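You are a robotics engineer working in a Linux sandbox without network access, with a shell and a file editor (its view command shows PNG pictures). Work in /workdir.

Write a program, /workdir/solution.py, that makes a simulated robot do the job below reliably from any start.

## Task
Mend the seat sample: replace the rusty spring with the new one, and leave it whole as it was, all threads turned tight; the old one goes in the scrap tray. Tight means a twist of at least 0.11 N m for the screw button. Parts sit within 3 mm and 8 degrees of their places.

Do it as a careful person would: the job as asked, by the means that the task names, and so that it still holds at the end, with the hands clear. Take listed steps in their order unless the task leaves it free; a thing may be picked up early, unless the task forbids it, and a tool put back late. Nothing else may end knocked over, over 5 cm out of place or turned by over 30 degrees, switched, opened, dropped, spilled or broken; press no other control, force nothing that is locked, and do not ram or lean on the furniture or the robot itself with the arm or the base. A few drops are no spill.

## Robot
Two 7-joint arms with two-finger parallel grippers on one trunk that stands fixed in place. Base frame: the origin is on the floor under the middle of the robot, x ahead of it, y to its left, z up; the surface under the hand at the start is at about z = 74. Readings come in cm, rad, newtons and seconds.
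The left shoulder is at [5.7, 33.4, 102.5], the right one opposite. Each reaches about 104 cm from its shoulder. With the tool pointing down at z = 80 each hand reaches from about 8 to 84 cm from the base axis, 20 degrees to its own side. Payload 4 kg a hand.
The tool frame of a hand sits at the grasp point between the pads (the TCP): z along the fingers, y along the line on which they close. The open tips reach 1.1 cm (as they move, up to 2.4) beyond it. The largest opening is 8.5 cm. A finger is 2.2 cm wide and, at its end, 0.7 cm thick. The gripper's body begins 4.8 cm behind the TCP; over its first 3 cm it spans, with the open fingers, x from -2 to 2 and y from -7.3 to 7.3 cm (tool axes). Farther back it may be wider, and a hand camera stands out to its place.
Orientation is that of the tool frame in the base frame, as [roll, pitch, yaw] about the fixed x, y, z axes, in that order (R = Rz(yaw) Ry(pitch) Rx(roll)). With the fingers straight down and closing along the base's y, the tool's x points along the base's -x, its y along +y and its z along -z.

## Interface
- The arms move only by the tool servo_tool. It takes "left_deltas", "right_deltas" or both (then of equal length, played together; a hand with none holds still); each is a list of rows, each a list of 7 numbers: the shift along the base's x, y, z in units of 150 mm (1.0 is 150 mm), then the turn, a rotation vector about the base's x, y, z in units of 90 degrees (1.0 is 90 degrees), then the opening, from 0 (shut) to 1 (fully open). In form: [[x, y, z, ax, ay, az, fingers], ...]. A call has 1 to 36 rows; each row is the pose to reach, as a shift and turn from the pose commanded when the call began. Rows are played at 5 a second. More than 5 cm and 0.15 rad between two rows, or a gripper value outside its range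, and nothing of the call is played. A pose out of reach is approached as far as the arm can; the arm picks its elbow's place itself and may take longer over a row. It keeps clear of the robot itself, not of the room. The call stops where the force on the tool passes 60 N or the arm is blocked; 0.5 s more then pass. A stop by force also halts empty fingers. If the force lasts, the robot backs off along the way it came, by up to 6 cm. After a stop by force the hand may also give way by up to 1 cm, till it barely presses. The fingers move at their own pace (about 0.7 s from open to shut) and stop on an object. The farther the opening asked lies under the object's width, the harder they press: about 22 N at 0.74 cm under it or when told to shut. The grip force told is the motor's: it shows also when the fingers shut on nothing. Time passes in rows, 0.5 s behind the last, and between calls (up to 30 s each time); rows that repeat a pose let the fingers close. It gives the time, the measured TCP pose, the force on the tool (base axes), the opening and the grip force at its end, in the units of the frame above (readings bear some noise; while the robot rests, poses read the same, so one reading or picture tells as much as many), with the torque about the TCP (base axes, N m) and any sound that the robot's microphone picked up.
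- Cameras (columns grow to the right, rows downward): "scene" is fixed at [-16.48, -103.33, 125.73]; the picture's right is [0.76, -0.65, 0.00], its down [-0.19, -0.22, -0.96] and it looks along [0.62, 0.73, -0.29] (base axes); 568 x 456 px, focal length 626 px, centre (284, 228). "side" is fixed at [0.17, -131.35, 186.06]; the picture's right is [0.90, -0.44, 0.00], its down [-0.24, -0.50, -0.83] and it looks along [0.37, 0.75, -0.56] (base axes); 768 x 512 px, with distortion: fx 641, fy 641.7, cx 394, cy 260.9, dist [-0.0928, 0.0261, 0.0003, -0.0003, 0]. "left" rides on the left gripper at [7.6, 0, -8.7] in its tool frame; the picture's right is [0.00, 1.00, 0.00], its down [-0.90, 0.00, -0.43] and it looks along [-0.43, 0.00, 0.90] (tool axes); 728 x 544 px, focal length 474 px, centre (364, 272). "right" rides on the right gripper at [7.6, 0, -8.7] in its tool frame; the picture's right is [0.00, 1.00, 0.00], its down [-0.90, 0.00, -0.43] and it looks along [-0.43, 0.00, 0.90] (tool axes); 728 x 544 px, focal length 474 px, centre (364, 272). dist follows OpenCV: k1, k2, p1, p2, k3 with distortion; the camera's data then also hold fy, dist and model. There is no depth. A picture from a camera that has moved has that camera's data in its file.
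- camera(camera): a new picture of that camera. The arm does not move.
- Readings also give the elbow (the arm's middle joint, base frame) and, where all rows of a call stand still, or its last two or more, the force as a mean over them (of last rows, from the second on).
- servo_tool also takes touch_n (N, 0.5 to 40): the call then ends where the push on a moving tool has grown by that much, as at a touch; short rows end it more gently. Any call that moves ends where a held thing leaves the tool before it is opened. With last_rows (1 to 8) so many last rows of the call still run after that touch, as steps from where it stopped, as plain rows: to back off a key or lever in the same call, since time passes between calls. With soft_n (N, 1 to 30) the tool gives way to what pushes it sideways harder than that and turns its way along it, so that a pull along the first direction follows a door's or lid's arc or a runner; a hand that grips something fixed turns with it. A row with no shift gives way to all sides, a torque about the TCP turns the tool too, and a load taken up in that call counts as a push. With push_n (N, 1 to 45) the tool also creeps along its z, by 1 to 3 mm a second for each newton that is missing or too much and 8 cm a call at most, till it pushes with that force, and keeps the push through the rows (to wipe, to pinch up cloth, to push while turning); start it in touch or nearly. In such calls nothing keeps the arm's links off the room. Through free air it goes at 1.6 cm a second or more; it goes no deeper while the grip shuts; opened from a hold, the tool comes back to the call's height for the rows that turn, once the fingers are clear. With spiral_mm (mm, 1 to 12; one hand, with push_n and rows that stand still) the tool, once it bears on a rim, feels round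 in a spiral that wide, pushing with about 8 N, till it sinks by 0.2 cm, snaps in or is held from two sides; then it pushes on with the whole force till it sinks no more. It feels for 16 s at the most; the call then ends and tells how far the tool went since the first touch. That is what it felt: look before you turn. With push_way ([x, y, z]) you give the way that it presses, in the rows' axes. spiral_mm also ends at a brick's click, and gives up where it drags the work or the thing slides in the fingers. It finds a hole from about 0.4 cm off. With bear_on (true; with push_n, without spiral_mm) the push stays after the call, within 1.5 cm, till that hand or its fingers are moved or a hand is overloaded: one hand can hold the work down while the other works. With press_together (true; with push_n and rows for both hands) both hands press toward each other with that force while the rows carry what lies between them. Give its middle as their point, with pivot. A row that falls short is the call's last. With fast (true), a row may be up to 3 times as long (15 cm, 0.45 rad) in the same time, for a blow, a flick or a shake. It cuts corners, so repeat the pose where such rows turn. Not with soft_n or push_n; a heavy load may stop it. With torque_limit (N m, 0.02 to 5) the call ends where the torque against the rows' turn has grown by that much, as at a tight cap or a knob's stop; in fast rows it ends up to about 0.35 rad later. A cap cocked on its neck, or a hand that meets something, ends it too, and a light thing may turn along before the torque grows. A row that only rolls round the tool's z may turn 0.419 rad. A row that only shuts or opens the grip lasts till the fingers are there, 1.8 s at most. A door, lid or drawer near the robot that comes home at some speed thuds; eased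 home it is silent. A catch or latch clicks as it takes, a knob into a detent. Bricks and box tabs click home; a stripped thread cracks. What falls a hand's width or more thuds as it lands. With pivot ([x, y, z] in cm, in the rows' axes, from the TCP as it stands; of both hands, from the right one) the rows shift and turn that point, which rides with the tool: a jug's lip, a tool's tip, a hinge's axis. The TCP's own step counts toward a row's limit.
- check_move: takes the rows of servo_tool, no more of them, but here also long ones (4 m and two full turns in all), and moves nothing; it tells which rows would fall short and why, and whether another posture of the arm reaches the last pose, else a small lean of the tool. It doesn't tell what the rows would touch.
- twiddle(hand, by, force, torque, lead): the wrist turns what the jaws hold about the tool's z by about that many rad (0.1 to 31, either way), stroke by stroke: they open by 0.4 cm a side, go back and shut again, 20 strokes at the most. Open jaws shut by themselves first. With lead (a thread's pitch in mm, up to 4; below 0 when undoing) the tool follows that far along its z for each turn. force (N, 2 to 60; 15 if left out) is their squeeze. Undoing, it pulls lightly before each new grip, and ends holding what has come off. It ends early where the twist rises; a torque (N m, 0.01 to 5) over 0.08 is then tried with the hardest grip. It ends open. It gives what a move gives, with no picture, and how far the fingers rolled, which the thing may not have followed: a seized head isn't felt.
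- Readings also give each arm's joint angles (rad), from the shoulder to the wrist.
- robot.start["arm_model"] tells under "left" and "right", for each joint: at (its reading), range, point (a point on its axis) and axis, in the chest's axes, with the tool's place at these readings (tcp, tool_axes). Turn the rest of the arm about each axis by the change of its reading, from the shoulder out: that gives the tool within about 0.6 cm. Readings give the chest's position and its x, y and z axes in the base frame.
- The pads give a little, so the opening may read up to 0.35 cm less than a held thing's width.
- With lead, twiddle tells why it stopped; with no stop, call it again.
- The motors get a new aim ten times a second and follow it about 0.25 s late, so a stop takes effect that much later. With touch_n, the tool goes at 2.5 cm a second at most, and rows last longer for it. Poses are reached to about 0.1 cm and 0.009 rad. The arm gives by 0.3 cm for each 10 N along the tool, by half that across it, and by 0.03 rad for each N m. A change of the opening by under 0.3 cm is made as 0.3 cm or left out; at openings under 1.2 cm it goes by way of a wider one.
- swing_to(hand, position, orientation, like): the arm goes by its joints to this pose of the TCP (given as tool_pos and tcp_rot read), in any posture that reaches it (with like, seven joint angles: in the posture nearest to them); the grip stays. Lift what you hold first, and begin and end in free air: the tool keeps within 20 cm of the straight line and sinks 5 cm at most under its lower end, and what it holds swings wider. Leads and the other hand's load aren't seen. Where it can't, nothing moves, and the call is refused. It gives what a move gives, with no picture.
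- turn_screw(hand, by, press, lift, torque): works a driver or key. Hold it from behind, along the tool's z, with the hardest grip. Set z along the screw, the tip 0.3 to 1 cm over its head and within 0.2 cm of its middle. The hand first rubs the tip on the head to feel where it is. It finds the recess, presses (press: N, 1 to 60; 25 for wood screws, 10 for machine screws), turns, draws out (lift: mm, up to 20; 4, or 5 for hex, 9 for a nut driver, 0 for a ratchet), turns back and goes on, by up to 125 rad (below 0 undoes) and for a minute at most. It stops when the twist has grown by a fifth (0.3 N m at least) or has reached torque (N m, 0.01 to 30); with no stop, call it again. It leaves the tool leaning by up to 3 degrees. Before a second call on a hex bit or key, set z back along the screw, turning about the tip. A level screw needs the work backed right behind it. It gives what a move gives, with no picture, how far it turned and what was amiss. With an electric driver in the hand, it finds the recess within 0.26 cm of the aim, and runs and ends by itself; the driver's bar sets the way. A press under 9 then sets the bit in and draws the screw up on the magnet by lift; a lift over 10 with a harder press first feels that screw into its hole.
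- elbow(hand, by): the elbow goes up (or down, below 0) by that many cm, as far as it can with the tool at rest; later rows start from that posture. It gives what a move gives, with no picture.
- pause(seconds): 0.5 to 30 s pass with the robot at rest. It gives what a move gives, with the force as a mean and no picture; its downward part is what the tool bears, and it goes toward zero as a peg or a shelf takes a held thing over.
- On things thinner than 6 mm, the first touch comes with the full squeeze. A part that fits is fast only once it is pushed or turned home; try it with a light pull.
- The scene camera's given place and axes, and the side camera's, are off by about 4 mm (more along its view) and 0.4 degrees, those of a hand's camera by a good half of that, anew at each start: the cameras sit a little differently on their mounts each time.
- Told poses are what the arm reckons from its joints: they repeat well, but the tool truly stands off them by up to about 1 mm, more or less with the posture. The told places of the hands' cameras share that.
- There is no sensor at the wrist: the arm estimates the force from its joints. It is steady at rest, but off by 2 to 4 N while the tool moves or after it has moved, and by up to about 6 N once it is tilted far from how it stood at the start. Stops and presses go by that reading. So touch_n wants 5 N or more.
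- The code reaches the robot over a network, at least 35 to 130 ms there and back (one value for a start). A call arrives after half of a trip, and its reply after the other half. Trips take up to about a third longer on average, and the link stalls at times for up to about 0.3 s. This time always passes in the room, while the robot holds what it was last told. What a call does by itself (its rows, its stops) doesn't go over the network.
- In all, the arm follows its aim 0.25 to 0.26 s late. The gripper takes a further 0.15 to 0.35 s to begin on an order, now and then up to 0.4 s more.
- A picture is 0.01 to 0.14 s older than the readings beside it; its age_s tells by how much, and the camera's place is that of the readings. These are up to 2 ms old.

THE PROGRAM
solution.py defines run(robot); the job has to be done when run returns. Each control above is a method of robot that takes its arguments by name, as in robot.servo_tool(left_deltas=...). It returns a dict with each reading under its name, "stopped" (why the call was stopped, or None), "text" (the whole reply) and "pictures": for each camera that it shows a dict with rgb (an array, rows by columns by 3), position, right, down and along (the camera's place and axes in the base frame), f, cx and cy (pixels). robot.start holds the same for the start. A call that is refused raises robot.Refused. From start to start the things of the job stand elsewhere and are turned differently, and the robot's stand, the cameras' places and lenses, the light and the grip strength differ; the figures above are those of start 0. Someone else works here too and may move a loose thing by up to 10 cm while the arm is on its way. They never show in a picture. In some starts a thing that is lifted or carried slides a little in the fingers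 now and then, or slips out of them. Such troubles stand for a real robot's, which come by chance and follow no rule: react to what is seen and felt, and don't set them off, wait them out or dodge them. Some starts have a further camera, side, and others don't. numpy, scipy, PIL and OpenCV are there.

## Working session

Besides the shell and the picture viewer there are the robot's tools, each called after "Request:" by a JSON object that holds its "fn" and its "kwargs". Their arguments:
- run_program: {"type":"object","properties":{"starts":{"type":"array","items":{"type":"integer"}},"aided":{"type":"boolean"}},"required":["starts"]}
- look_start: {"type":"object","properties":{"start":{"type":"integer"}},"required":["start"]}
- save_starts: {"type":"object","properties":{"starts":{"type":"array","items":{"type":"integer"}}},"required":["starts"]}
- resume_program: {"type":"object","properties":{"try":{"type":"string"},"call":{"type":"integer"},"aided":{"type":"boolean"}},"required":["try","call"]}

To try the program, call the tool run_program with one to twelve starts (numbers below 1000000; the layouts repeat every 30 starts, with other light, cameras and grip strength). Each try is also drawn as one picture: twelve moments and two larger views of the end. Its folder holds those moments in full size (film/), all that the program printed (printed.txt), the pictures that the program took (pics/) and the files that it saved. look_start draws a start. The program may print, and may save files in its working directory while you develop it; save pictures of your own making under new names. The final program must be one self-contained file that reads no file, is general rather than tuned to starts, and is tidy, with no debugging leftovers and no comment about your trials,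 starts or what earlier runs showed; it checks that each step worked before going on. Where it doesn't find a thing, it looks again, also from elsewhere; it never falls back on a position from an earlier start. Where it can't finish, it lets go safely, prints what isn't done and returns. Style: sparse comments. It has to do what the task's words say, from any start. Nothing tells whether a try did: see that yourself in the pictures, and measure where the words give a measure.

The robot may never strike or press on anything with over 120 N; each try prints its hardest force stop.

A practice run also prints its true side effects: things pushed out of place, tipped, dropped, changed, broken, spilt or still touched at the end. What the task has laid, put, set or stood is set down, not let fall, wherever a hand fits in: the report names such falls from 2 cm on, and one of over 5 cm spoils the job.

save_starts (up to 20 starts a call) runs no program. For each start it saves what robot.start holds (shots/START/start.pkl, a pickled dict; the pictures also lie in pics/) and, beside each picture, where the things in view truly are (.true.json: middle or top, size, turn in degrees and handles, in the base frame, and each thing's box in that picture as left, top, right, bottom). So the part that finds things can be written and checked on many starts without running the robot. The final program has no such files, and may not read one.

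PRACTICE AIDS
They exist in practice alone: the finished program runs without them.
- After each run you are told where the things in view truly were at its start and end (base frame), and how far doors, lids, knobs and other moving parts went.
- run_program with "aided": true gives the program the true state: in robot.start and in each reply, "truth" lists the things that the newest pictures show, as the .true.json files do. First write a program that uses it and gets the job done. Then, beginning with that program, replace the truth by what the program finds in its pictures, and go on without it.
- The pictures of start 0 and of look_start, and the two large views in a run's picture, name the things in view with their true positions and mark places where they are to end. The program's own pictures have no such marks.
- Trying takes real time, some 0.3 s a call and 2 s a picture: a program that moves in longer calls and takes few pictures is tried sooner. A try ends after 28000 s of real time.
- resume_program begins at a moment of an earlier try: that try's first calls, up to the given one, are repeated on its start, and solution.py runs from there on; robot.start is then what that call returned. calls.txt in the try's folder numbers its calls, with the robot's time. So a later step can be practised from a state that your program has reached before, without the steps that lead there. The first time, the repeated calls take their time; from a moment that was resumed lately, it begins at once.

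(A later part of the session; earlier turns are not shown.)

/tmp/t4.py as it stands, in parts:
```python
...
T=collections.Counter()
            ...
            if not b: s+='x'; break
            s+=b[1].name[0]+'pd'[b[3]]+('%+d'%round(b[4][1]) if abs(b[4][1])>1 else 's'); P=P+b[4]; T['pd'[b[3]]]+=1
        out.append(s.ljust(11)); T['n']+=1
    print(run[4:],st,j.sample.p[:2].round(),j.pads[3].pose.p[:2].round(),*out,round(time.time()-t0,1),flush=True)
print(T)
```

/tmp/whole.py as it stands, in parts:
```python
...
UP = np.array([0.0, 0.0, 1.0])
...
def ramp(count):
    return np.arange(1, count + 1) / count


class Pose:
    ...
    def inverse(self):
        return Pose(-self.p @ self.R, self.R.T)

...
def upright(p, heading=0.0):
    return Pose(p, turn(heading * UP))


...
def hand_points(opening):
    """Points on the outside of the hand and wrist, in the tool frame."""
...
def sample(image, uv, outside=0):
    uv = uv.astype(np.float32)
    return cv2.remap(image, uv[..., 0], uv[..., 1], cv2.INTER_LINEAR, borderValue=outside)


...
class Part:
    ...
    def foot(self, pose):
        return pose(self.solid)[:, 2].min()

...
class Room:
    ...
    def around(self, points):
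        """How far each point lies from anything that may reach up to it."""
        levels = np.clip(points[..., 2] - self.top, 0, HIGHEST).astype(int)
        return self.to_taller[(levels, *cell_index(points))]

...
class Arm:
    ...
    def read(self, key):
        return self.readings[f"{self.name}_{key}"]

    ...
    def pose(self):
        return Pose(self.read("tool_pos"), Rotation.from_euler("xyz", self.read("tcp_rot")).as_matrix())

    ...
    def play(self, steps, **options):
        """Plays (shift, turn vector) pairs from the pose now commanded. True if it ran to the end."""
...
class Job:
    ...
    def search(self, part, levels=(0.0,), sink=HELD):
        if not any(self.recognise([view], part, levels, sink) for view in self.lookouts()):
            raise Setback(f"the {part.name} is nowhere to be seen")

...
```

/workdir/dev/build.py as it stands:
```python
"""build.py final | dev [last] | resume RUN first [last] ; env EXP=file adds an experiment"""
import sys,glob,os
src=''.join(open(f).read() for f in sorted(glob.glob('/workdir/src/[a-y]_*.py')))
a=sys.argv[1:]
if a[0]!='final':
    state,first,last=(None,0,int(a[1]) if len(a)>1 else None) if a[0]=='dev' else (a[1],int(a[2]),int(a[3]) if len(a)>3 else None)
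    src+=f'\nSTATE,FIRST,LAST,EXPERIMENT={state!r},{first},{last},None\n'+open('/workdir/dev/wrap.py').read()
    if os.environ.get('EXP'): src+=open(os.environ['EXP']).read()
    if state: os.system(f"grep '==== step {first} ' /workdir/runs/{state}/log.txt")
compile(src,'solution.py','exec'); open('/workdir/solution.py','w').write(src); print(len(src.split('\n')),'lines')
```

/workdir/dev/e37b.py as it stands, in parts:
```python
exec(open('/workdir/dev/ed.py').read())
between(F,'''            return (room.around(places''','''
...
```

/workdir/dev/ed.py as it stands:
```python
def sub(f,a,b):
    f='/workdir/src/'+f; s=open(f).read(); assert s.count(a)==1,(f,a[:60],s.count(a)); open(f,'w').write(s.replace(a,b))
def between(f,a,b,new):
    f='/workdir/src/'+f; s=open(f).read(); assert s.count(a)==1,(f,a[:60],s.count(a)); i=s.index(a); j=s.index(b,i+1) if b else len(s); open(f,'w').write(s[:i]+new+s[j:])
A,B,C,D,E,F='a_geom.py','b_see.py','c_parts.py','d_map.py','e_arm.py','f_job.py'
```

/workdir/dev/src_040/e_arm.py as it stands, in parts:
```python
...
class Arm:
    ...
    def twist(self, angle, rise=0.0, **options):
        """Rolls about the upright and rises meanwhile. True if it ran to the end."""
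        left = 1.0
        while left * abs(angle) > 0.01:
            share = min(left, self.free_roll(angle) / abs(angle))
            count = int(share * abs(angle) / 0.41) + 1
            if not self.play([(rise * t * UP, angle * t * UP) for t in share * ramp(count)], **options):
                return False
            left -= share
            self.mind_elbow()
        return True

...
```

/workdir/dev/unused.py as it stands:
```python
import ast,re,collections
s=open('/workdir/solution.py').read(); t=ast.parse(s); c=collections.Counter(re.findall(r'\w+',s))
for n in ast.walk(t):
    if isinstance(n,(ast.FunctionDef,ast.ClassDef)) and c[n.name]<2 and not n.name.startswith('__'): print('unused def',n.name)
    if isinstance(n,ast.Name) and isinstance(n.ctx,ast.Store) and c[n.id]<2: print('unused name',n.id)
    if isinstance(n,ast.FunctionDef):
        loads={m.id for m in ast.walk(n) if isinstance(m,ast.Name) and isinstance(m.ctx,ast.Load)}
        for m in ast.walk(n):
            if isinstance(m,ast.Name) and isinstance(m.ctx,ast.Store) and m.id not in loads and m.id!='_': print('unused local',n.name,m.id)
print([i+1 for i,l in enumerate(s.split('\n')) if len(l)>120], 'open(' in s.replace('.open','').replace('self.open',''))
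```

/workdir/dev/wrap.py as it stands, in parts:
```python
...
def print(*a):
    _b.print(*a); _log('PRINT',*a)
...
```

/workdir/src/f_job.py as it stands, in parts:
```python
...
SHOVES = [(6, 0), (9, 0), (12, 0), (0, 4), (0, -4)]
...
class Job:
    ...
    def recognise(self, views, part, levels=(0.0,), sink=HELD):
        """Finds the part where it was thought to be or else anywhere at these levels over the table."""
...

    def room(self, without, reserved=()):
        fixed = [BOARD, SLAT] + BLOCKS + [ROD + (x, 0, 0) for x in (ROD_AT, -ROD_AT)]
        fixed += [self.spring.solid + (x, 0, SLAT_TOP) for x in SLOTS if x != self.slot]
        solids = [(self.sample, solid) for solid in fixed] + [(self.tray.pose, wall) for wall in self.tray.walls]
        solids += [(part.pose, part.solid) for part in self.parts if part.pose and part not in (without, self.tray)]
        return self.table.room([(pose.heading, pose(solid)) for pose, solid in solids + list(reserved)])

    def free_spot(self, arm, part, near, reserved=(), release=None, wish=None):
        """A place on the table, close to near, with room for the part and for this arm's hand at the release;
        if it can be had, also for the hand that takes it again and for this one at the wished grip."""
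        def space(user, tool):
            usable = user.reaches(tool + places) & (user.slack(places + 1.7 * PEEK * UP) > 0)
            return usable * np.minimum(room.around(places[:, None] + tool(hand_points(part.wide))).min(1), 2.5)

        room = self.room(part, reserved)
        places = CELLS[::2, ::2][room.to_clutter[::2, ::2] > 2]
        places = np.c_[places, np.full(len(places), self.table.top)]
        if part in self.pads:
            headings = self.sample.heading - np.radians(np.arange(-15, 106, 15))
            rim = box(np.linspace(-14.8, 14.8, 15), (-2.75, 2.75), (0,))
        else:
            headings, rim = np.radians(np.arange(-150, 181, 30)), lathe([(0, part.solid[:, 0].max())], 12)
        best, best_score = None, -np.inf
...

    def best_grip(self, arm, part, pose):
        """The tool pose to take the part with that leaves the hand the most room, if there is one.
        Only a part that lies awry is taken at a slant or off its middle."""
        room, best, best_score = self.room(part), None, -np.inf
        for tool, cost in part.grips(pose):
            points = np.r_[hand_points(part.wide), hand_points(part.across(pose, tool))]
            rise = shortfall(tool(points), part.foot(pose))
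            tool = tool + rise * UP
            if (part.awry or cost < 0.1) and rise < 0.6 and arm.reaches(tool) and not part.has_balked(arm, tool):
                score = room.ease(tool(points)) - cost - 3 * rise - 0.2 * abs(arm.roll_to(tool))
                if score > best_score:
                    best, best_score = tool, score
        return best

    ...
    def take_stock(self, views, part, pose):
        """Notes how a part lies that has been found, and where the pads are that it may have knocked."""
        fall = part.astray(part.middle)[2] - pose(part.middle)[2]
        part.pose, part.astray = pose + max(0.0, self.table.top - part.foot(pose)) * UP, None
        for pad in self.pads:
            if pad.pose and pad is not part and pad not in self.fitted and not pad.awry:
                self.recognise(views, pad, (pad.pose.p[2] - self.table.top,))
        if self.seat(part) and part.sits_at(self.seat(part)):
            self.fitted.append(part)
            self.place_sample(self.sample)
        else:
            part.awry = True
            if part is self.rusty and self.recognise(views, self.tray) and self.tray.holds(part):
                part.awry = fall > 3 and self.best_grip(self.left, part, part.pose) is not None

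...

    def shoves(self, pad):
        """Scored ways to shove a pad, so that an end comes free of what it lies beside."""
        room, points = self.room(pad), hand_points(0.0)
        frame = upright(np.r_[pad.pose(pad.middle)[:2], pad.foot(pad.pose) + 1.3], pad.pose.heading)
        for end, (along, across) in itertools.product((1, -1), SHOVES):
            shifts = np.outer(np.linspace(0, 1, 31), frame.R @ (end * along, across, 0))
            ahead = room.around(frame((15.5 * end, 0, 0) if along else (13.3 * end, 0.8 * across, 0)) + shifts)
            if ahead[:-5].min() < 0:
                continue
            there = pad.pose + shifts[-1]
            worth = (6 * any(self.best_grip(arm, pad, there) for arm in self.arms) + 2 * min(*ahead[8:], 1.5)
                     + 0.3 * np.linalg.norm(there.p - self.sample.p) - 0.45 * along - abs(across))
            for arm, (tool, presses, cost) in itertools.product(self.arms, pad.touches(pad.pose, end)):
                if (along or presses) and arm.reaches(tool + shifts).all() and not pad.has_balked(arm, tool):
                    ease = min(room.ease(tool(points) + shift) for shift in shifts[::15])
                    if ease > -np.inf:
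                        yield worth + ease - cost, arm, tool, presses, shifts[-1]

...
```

```bash
cd /workdir; cat > /tmp/e6.py <<'EOF'
exec(open('/workdir/dev/ed.py').read())
sub(F,"    def room(self, without, reserved=()):","    def room(self, *without, reserved=()):")
sub(F,"if part.pose and part not in (without, self.tray)]","if part.pose and part not in (*without, self.tray)]")
sub(F,"room = self.room(part, reserved)","room = self.room(part, reserved=reserved)")
sub(F,"    def best_grip(self, arm, part, pose):","    def best_grip(self, arm, part, pose, room=None):")
sub(F,"room, best, best_score = self.room(part), None, -np.inf","room, best, best_score = room or self.room(part), None, -np.inf")
between(F,"    def shoves(self, pad):","            for arm, (tool, presses, cost)",'''    def shoves(self, pad):
        """Scored ways to shove a pad, so that an end comes free of what it lies beside.
        At need it may push the job's small parts along, but nothing else."""
        room, cleared, points = self.room(pad), self.room(pad, self.spring, *self.buttons), hand_points(0.0)
        frame = upright(np.r_[pad.pose(pad.middle)[:2], pad.foot(pad.pose) + 1.3], pad.pose.heading)
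        for end, (along, across) in itertools.product((1, -1), SHOVES):
            shifts = np.outer(np.linspace(0, 1, 31), frame.R @ (end * along, across, 0))
            path = frame((15.5 * end, 0, 0) if along else (13.3 * end, 0.8 * across, 0)) + shifts
            if cleared.around(path[:-5]).min() < 0:
                continue
            there = pad.pose + shifts[-1]
            freed = max(4 * bool(self.best_grip(arm, pad, there, space)) + 3 * (space is room) * 0 for arm in self.arms for space in (room,))
''')
between(F,"            freed = max(4 * bool","            for arm, (tool, presses, cost)",'''            freed = sum(any(self.best_grip(arm, pad, there, space) for arm in self.arms) for space in (room, cleared))
            worth = (4 * freed + 2 * min(*room.around(path[8:]), 1.5) - 0.45 * along - abs(across)
                     + 0.3 * np.linalg.norm(there.p - self.sample.p))
''')
sub(F,'''        for pad in self.pads:
            if pad.pose and pad is not part and pad not in self.fitted and not pad.awry:
                self.recognise(views, pad, (pad.pose.p[2] - self.table.top,))
''','''        for other in self.pads + self.buttons + [self.spring]:
            if other.pose and other is not part and other not in self.fitted and not other.awry:
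                self.recognise(views, other, (other.pose.p[2] - self.table.top,))
''')
sub(F,"and where the pads are that it may have knocked.","and where the others are that it may have knocked.")
EOF
python3 /tmp/e6.py; grep -n "def taken" -A 22 src/f_job.py | head -5; python3 - <<'EOF'
s=open('/tmp/t4.py').read()
s=s.replace("P=P+b[4];","""P=P+b[4]
            for o in j.buttons+[j.spring]:
                q=upright(P(pad.middle),np.pi/2).inverse()(o.pose.p); r=o.solid[:,0].max()
                if abs(q[1])<2+r and abs(q[0])<14.8+r: o.pose=o.pose+(0,np.sign(q[0])*(14.8+r)-q[0],0); s+='*'
            """).replace("             T['pd'","            T['pd'")
open('/tmp/t4.py','w').write(s)
EOF
python3 /tmp/t4.py
```

```text
140:    def taken(self, views, part, pose):
141-        """Whether these views show a look-alike that is accounted for at this pose."""
142-        others = []
143-        if part is self.spring:
144-            others = [self.sample((x, 0, SLAT_TOP)) + part.middle for x in SLOTS if x != self.slot]
start150 4 [61.  9.] [47.  9.] lp+6L       ld+6L       lp+6L       lp+6L       ld-12L      lp-9R       ld+9L       rdsL        1.4
start150 5 [61.  9.] [47.  9.] lp+6L       ld+6L       lp+6L       lp+6L       ld-12L      lp-6R       ld+9L       ldsL        1.3
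start201 4 [56.  9.] [67. 33.] L           ldsL        lp+12*L     lp+6*lds*L  ld-12L      lp-6L       lp-6R       ld+6L       1.0
start202 4 [60. 13.] [50. 39.] R           ld-6L       lds***L     lp+6L       ld-12L      lp-6R       lp-6R       rdsL        1.3
start202 5 [60. 13.] [50. 39.] R           ld-6L       lp+6*rds**L lp+6L       rp+12L      ld+6L       ld+6L       ld+6L       0.8
start148 4 [61. 19.] [47. 18.] rp+6*rp+9*L lp+6*L      lp+6*L      ld-9L       ld-12L      lp-6L       ldsL        rd-6L       1.2
start148 5 [61. 18.] [47. 18.] rp+6*rp+9*L rp+6*L      lp+6*L      rp+6*lds*L  rp+12ld+6L  lp-6L       ldsL        rd-6L       1.1
start156 4 [66. 18.] [52. 19.] rp+6L       ld+6L       lp+6L       rp+6L       ld-12L      x           x           x           0.7
start156 5 [66. 18.] [52. 19.] rp+6L       ld+6L       ld+6L       rp+6L       rp+12L      x           x           x           0.6
start147 4 [55. 14.] [42. 14.] lp+6L       lp+6L       lp+6L       ld-9L       ld-12L      lp-6L       lds*L       lp-6L       1.2
start147 5 [55. 14.] [42. 14.] x           x           lp+6L       ld-9L       ld-12L      lp-6L       ld+6L       lp-6L       1.3
Counter({'n': 88, 'ok': 80, 'p': 44, 'd': 39})
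```

```bash
cd /workdir; cat > /tmp/e7.py <<'EOF'
exec(open('/workdir/dev/ed.py').read())
sub(F,'''            if other.pose and other is not part and other not in self.fitted and not other.awry:
                self.recognise(views, other, (other.pose.p[2] - self.table.top,))
''','''            before = other.pose
            if before and other is not part and other not in self.fitted and not other.awry:
                self.recognise(views, other, (before.p[2] - self.table.top,))
                if np.linalg.norm(other.pose.p - before.p) > 15:
                    other.pose = before
''')
EOF
python3 /tmp/e7.py; python3 dev/build.py final; python3 dev/unused.py; awk 'length>120{print FILENAME": "FNR": "length}' src/*.py; python3 -m pyflakes solution.py 2>&1 | head; cat dev/mock.py | head -60; sed -n '/def put_right/,/# Buttons/p' src/f_job.py
```

```text
1880 lines
[] False
python3.13: No module named pyflakes
"""dry run of solution.py against a crude mock: catches python errors and refused rows only"""
import pickle,sys,os,numpy as np,shutil
from scipy.spatial.transform import Rotation as Ro
S=int(sys.argv[1]) if len(sys.argv)>1 else 0; chaos=float(sys.argv[2]) if len(sys.argv)>2 else 0
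rng=np.random.default_rng(int(sys.argv[3]) if len(sys.argv)>3 else 0)
shutil.rmtree('/tmp/mock',ignore_errors=True); os.makedirs('/tmp/mock'); os.chdir('/tmp/mock')
G={'__name__':'sol'}; import types; m=types.ModuleType('sol'); sys.modules['sol']=m; G=m.__dict__
exec(compile(open('/workdir/solution.py').read(),'/workdir/solution.py','exec'),G)
class Rb:
    class Refused(Exception): pass
    def __init__(s):
        s.start=pickle.load(open(f'/workdir/shots/{S}/start.pkl','rb')); s.r={k:v for k,v in s.start.items() if k not in('pictures','arm_model')}; s.moved=0; s.turns=0; s.n=0
    def R(s,h): return Ro.from_euler('xyz',s.r[h+'_tcp_rot']).as_matrix()
    def reply(s,stop=None): s.n+=1; return dict(s.r,stopped=stop,text='')
    def servo_tool(s,left_deltas=None,right_deltas=None,**o):
        h='left' if left_deltas else 'right'; D=np.array(left_deltas or right_deltas); assert len(D)<=36,len(D)
        d=np.diff(np.r_[np.zeros((1,7)),D],axis=0); assert np.linalg.norm(d[:,:3],axis=1).max()*15<=5 and 0<=D[:,6].min() and D[:,6].max()<=1
        a=np.linalg.norm(d[:,3:6],axis=1).max()*np.pi/2; assert a<=.15 or (a<=.419 and abs(d[:,3:5]).max()<1e-3),a
        job=JOB[0]; arm=getattr(job,h); p=np.array(s.r[h+'_tool_pos']); sh=D[-1,:3]*15; stop=None; roll=D[-1,5]*np.pi/2
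        part=arm.load
        if part and 'button' in part.name and abs(p[2]-95.6)<.8 and abs(abs(p[1]-job.sample.p[1])-12.8)<1:
            if abs(roll)>.1: part.mock=getattr(part,'mock',0)+roll/6.283
            if getattr(part,'mock',0)<-.1 and 'torque_limit' in o: stop='torque'; part.mock=-.1
            if getattr(part,'mock',0)<6 and abs(sh[2])>.2 and abs(sh[2])<.35 and len(D)==1: sh=sh*0
        if o.get('touch_n') and not part and p[2]+sh[2]<74+G['finger_reach'](D[-1,6]*8.5): sh[2]=74+G['finger_reach'](0)-p[2]; stop='touch'
        if o.get('touch_n') and rng.random()<chaos: sh*=.5; stop='touch'
        b0=arm.bearing(p); s.r[h+'_tool_pos']=list(p+sh); s.r[h+'_tcp_rot']=list(Ro.from_matrix(Ro.from_rotvec(D[-1,3:6]*np.pi/2).as_matrix()@s.R(h)).as_euler('xyz'))
        q=list(s.r[h+'_joint angles']); q[6]+=-arm.side*(roll-(arm.bearing(p+sh)-b0)); s.r[h+'_joint angles']=q
        s.r[h+'_gripper_width']=D[-1,6]*8.5+(.6 if part and rng.random()>chaos/10 else 0); s.r['time']+=.2*len(D)+.6; s.r[h+'_gripper_force']=10*(s.r[h+'_gripper_width']>D[-1,6]*8.5+.1)
        if arm.slack(p+sh)<-.3: print('mock: beyond reach',h,(p+sh).round(1))
        return s.reply(stop)
    def swing_to(s,hand,position,orientation,like): s.r[hand+'_tool_pos']=position; s.r[hand+'_tcp_rot']=orientation; s.r[hand+'_joint angles']=like; s.start[hand+'_swung']=1; return s.reply()
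    def elbow(s,hand,by): return s.reply()
    def pause(s,**k): return s.reply()
    def twiddle(s,hand,**k): s.r[hand+'_gripper_width']=4.6; return dict(s.reply('twist'),text='stopped: the twist at the wrist rose to the torque asked for')
    def camera(s,camera):
        p=dict(s.start['pictures'][camera]); R0=Ro.from_euler('xyz',s.start[camera+'_tcp_rot']).as_matrix(); R=s.R(camera)@R0.T
        p['position']=R@(np.array(p['position'])-s.start[camera+'_tool_pos'])+s.r[camera+'_tool_pos']
        for k in('right','down','along'): p[k]=R@np.array(p[k])
        return dict(s.reply(),pictures={camera:p})
rb=Rb(); JOB=[None]; init=G['Job'].__init__
def ini(self,robot): init(self,robot); JOB[0]=self
G['Job'].__init__=ini
fit=G['fit']; at_start=lambda v:any(np.allclose(v.tool.p,rb.start[h+'_tool_pos'],atol=.05) for h in('left','right'))
def ff(views,start,*a,**k):
    r=fit(views,start,*a,**k)
    if all(map(at_start,views)): return r
    m=.95 if rng.random()>chaos else .2; return G['Fit'](start,m,m,1.0)
G['fit']=ff
carve=G['Table'].carve; G['Table'].carve=lambda s,v: carve(s,v) if at_start(v) else None
def fr(self): self.slot=2.7; self.place_sample(self.sample)
G['Job'].find_rusty=fr
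G['run'](rb); print('mock done',rb.n,round(rb.r['time']))
    def put_right(self, part):
        for arm in sorted(self.arms, key=lambda arm: arm is not self.arm_for(part)):
            tool = self.best_grip(arm, part, part.pose)
            if tool:
                part.failed_grips.append((arm, tool))
                self.grasp(arm, part, tool)
                self.lift(arm)
                part.failed_grips.clear()
                return self.park(arm)
        shoves = list(self.shoves(part)) if part in self.pads else []
        if not shoves:
            part.failed_grips.clear()
            raise Setback(f"the {part.name} lies where no hand can take it")
        self.shove(part, *max(shoves, key=lambda shove: shove[0])[1:])

    def shoves(self, pad):
        """Scored ways to shove a pad, so that an end comes free of what it lies beside.
        At need it may push the job's small parts along, but nothing else."""
        room, cleared, points = self.room(pad), self.room(pad, self.spring, *self.buttons), hand_points(0.0)
        frame = upright(np.r_[pad.pose(pad.middle)[:2], pad.foot(pad.pose) + 1.3], pad.pose.heading)
        for end, (along, across) in itertools.product((1, -1), SHOVES):
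            shifts = np.outer(np.linspace(0, 1, 31), frame.R @ (end * along, across, 0))
            path = frame((15.5 * end, 0, 0) if along else (13.3 * end, 0.8 * across, 0)) + shifts
            if cleared.around(path[:-5]).min() < 0:
                continue
            there = pad.pose + shifts[-1]
            freed = sum(any(self.best_grip(arm, pad, there, space) for arm in self.arms) for space in (room, cleared))
            worth = (4 * freed + 2 * min(*room.around(path[8:]), 1.5) - 0.45 * along - abs(across)
                     + 0.3 * np.linalg.norm(there.p - self.sample.p))
            for arm, (tool, presses, cost) in itertools.product(self.arms, pad.touches(pad.pose, end)):
                if (along or presses) and arm.reaches(tool + shifts).all() and not pad.has_balked(arm, tool):
                    ease = min(room.ease(tool(points) + shift) for shift in shifts[::15])
                    if ease > -np.inf:
                        yield worth + ease - cost, arm, tool, presses, shifts[-1]

    def shove(self, pad, arm, tool, presses, shift):
        pad.failed_grips.append((arm, tool))
        pad.lose(pad.pose + shift)
        arm.fingers(0.0)
        self.travel(arm, tool + 4 * UP)
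        if presses:
            arm.go(tool + -1.5 * UP, step=0.2, touch_n=5)
            arm.play([(t * shift, np.zeros(3)) for t in ramp(24)], push_n=9, push_way=[0, 0, -1])
        elif arm.insist(tool, step=0.3, touch_n=8):
            arm.insist(tool + 1.1 * shift, step=0.5, touch_n=8)
        arm.reach(arm.pose + 4 * UP)

    # Buttons
```

```bash
cd /workdir; python3 - <<'EOF'
import re,glob,numpy as np
F,S=[],[]
for f in sorted(glob.glob('runs/03[0-8]_start*/log.txt')):
    L=open(f).read().split('\n')
    for i,l in enumerate(L):
        if 'torque_limit' in l:
            m=re.search(r'^#(\d+)\[\S+ (\w).*a=\[(.*?)\].*Tz=(\S+) w=(\S+) gf=(\S+)',l)
            (S if 'STOP' in l else F).append((float(m[4]),float(m[6]),float(m[3].split()[2]),f[5:17],m[1],m[2]))
for n,X in (('free',F),('stop',S)):
    t=np.array([x[0] for x in X]); print(n,len(t),np.percentile(t,[0,1,10,50,90,99,100]).round(2))
print('free, highest:',sorted(F)[::-1][:10])
print('stop, highest:',sorted(S)[::-1][:5]); print('gf',np.percentile([x[1] for x in F],[0,50,100]))
EOF
grep -h -i "crack\|strip" runs/0[23]*_start*/log.txt | sort | uniq -c | head -3; sed -n '/step 13/,/step 14/p' runs/038_start201/log.txt | grep -E "torque_limit|twiddle|elbow" | sed -E 's/d=\[[^]]*\] //; s/ F=\[[^]]*\]//' | tail -9 | cut -c1-170
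```

```text
free 585 [-0.35 -0.29 -0.14  0.01  0.17  0.28  0.72]
stop 83 [-0.42 -0.41 -0.29 -0.07  0.11  0.27  0.29]
free, highest: [(0.72, 32.5, -5.6, '030_start121', '784', 'r'), (0.46, 24.8, -5.59, '030_start130', '703', 'l'), (0.33, 23.7, -5.6, '034_start101', '649', 'l'), (0.3, 33.7, -5.3, '030_start126', '751', 'l'), (0.29, 40.5, -5.6, '030_start126', '675', 'l'), (0.29, 27.2, -5.11, '034_start137', '659', 'l'), (0.28, 32.1, -5.6, '030_start121', '742', 'r'), (0.28, 24.2, -5.57, '030_start130', '690', 'l'), (0.28, 20.0, -0.07, '030_start122', '831', 'l'), (0.25, 28.2, -5.6, '030_start132', '759', 'r')]
stop, highest: [(0.29, 24.1, -5.6, '038_start200', '996', 'r'), (0.26, 40.9, -4.97, '030_start126', '767', 'l'), (0.26, 32.5, -5.6, '030_start121', '790', 'r'), (0.26, 21.9, -5.6, '030_start123', '710', 'l'), (0.22, 24.2, -5.6, '038_start204', '954', 'r')]
gf [15.8 26.7 42.5]
#973[1590|2744] l elbow {'by': 30} -> [55.48 21.34 95.59] h=-3.04 q7=2.64 el=34 Tz=0.02 w=3.05 gf=29.8 
#978[1606|2782] l n=14 a=[-0.  -0.  -5.6] o=2.2 {'torque_limit': 0.4} -> [55.44 21.3  95.48] h=-3.05 q7=2.13 el=46 Tz=-0.08 w=3.0 gf=29.7 
#979[1609|2797] l elbow {'by': 30} -> [55.46 21.34 95.48] h=-3.04 q7=2.74 el=31 Tz=-0.12 w=3.0 gf=29.4 
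#984[1626|2839] l n=14 a=[-0.  -0.  -5.6] o=2.2 {'torque_limit': 0.4} -> [55.46 21.33 95.33] h=-3.05 q7=2.15 el=46 Tz=-0.16 w=3.07 gf=29.8 
#985[1629|2847] l elbow {'by': 30} -> [55.48 21.35 95.35] h=-3.04 q7=2.67 el=33 Tz=-0.19 w=3.07 gf=29.7 
#990[1644|2875] l n=14 a=[-0.  -0.  -5.6] o=2.2 {'torque_limit': 0.4} -> [55.51 21.29 95.26] h=-3.04 q7=2.12 el=46 Tz=-0.05 w=3.05 gf=30.6 
#991[1647|2891] l elbow {'by': 30} -> [55.5  21.33 95.24] h=-3.04 q7=2.71 el=31 Tz=-0.06 w=3.05 gf=30.4 
#996[1660|2918] l n=14 a=[-0.  -0.  -5.6] o=2.2 {'torque_limit': 0.4} -> [55.47 21.34 95.24] h=-0.09 q7=-0.32 el=33 Tz=-0.23 w=3.05 gf=29.5 STOP
#1000[1678|2960] l twiddle {'by': 6.0, 'force': 25, 'torque': 0.45, 'lead': 1.0} -> [55.46 21.3  95.21] h=-0.15 q7=0.05 el=25 Tz=-0.14 w=4.49 gf=0.1 STOP
```

```bash
cd /workdir; cat > /tmp/e8.py <<'EOF'
exec(open('/workdir/dev/ed.py').read())
sub(E,'''        """Rolls about the upright and rises meanwhile. True if it ran to the end."""
        left = 1.0
''','''        """Rolls about the upright and rises meanwhile. True if it ran to the end with no twist building up."""
        left, most = 1.0, 0.75 * options.get("torque_limit", np.inf)
''')
sub(E,'''            if not self.play([(rise * t * UP, angle * t * UP) for t in share * ramp(count)], **options):
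                return False
''','''            ran_on = self.play([(rise * t * UP, angle * t * UP) for t in share * ramp(count)], **options)
            if not ran_on or -np.sign(angle) * self.read("torque")[2] > most:
                return False
''')
EOF
python3 /tmp/e8.py; python3 dev/build.py final; python3 dev/unused.py; timeout 280 python3 dev/mock.py 1 2>&1 | tail -3 | cut -c1-200; timeout 280 python3 dev/mock.py 3 0.06 2 2>&1 | tail -6 | cut -c1-160
```

```text
1881 lines
[] False
mock done 1293 1269
Trying to scrap the rusty spring: the rusty spring is not where it was put
Trying to put back the firm foam pad: the firm foam pad is not in the hand
mock done 1568 1364
```

```bash
cd /workdir; cp solution.py dev/final_041.py; grep -n "pickle\|open(\|truth" solution.py | head
```

```text
(no output)
```

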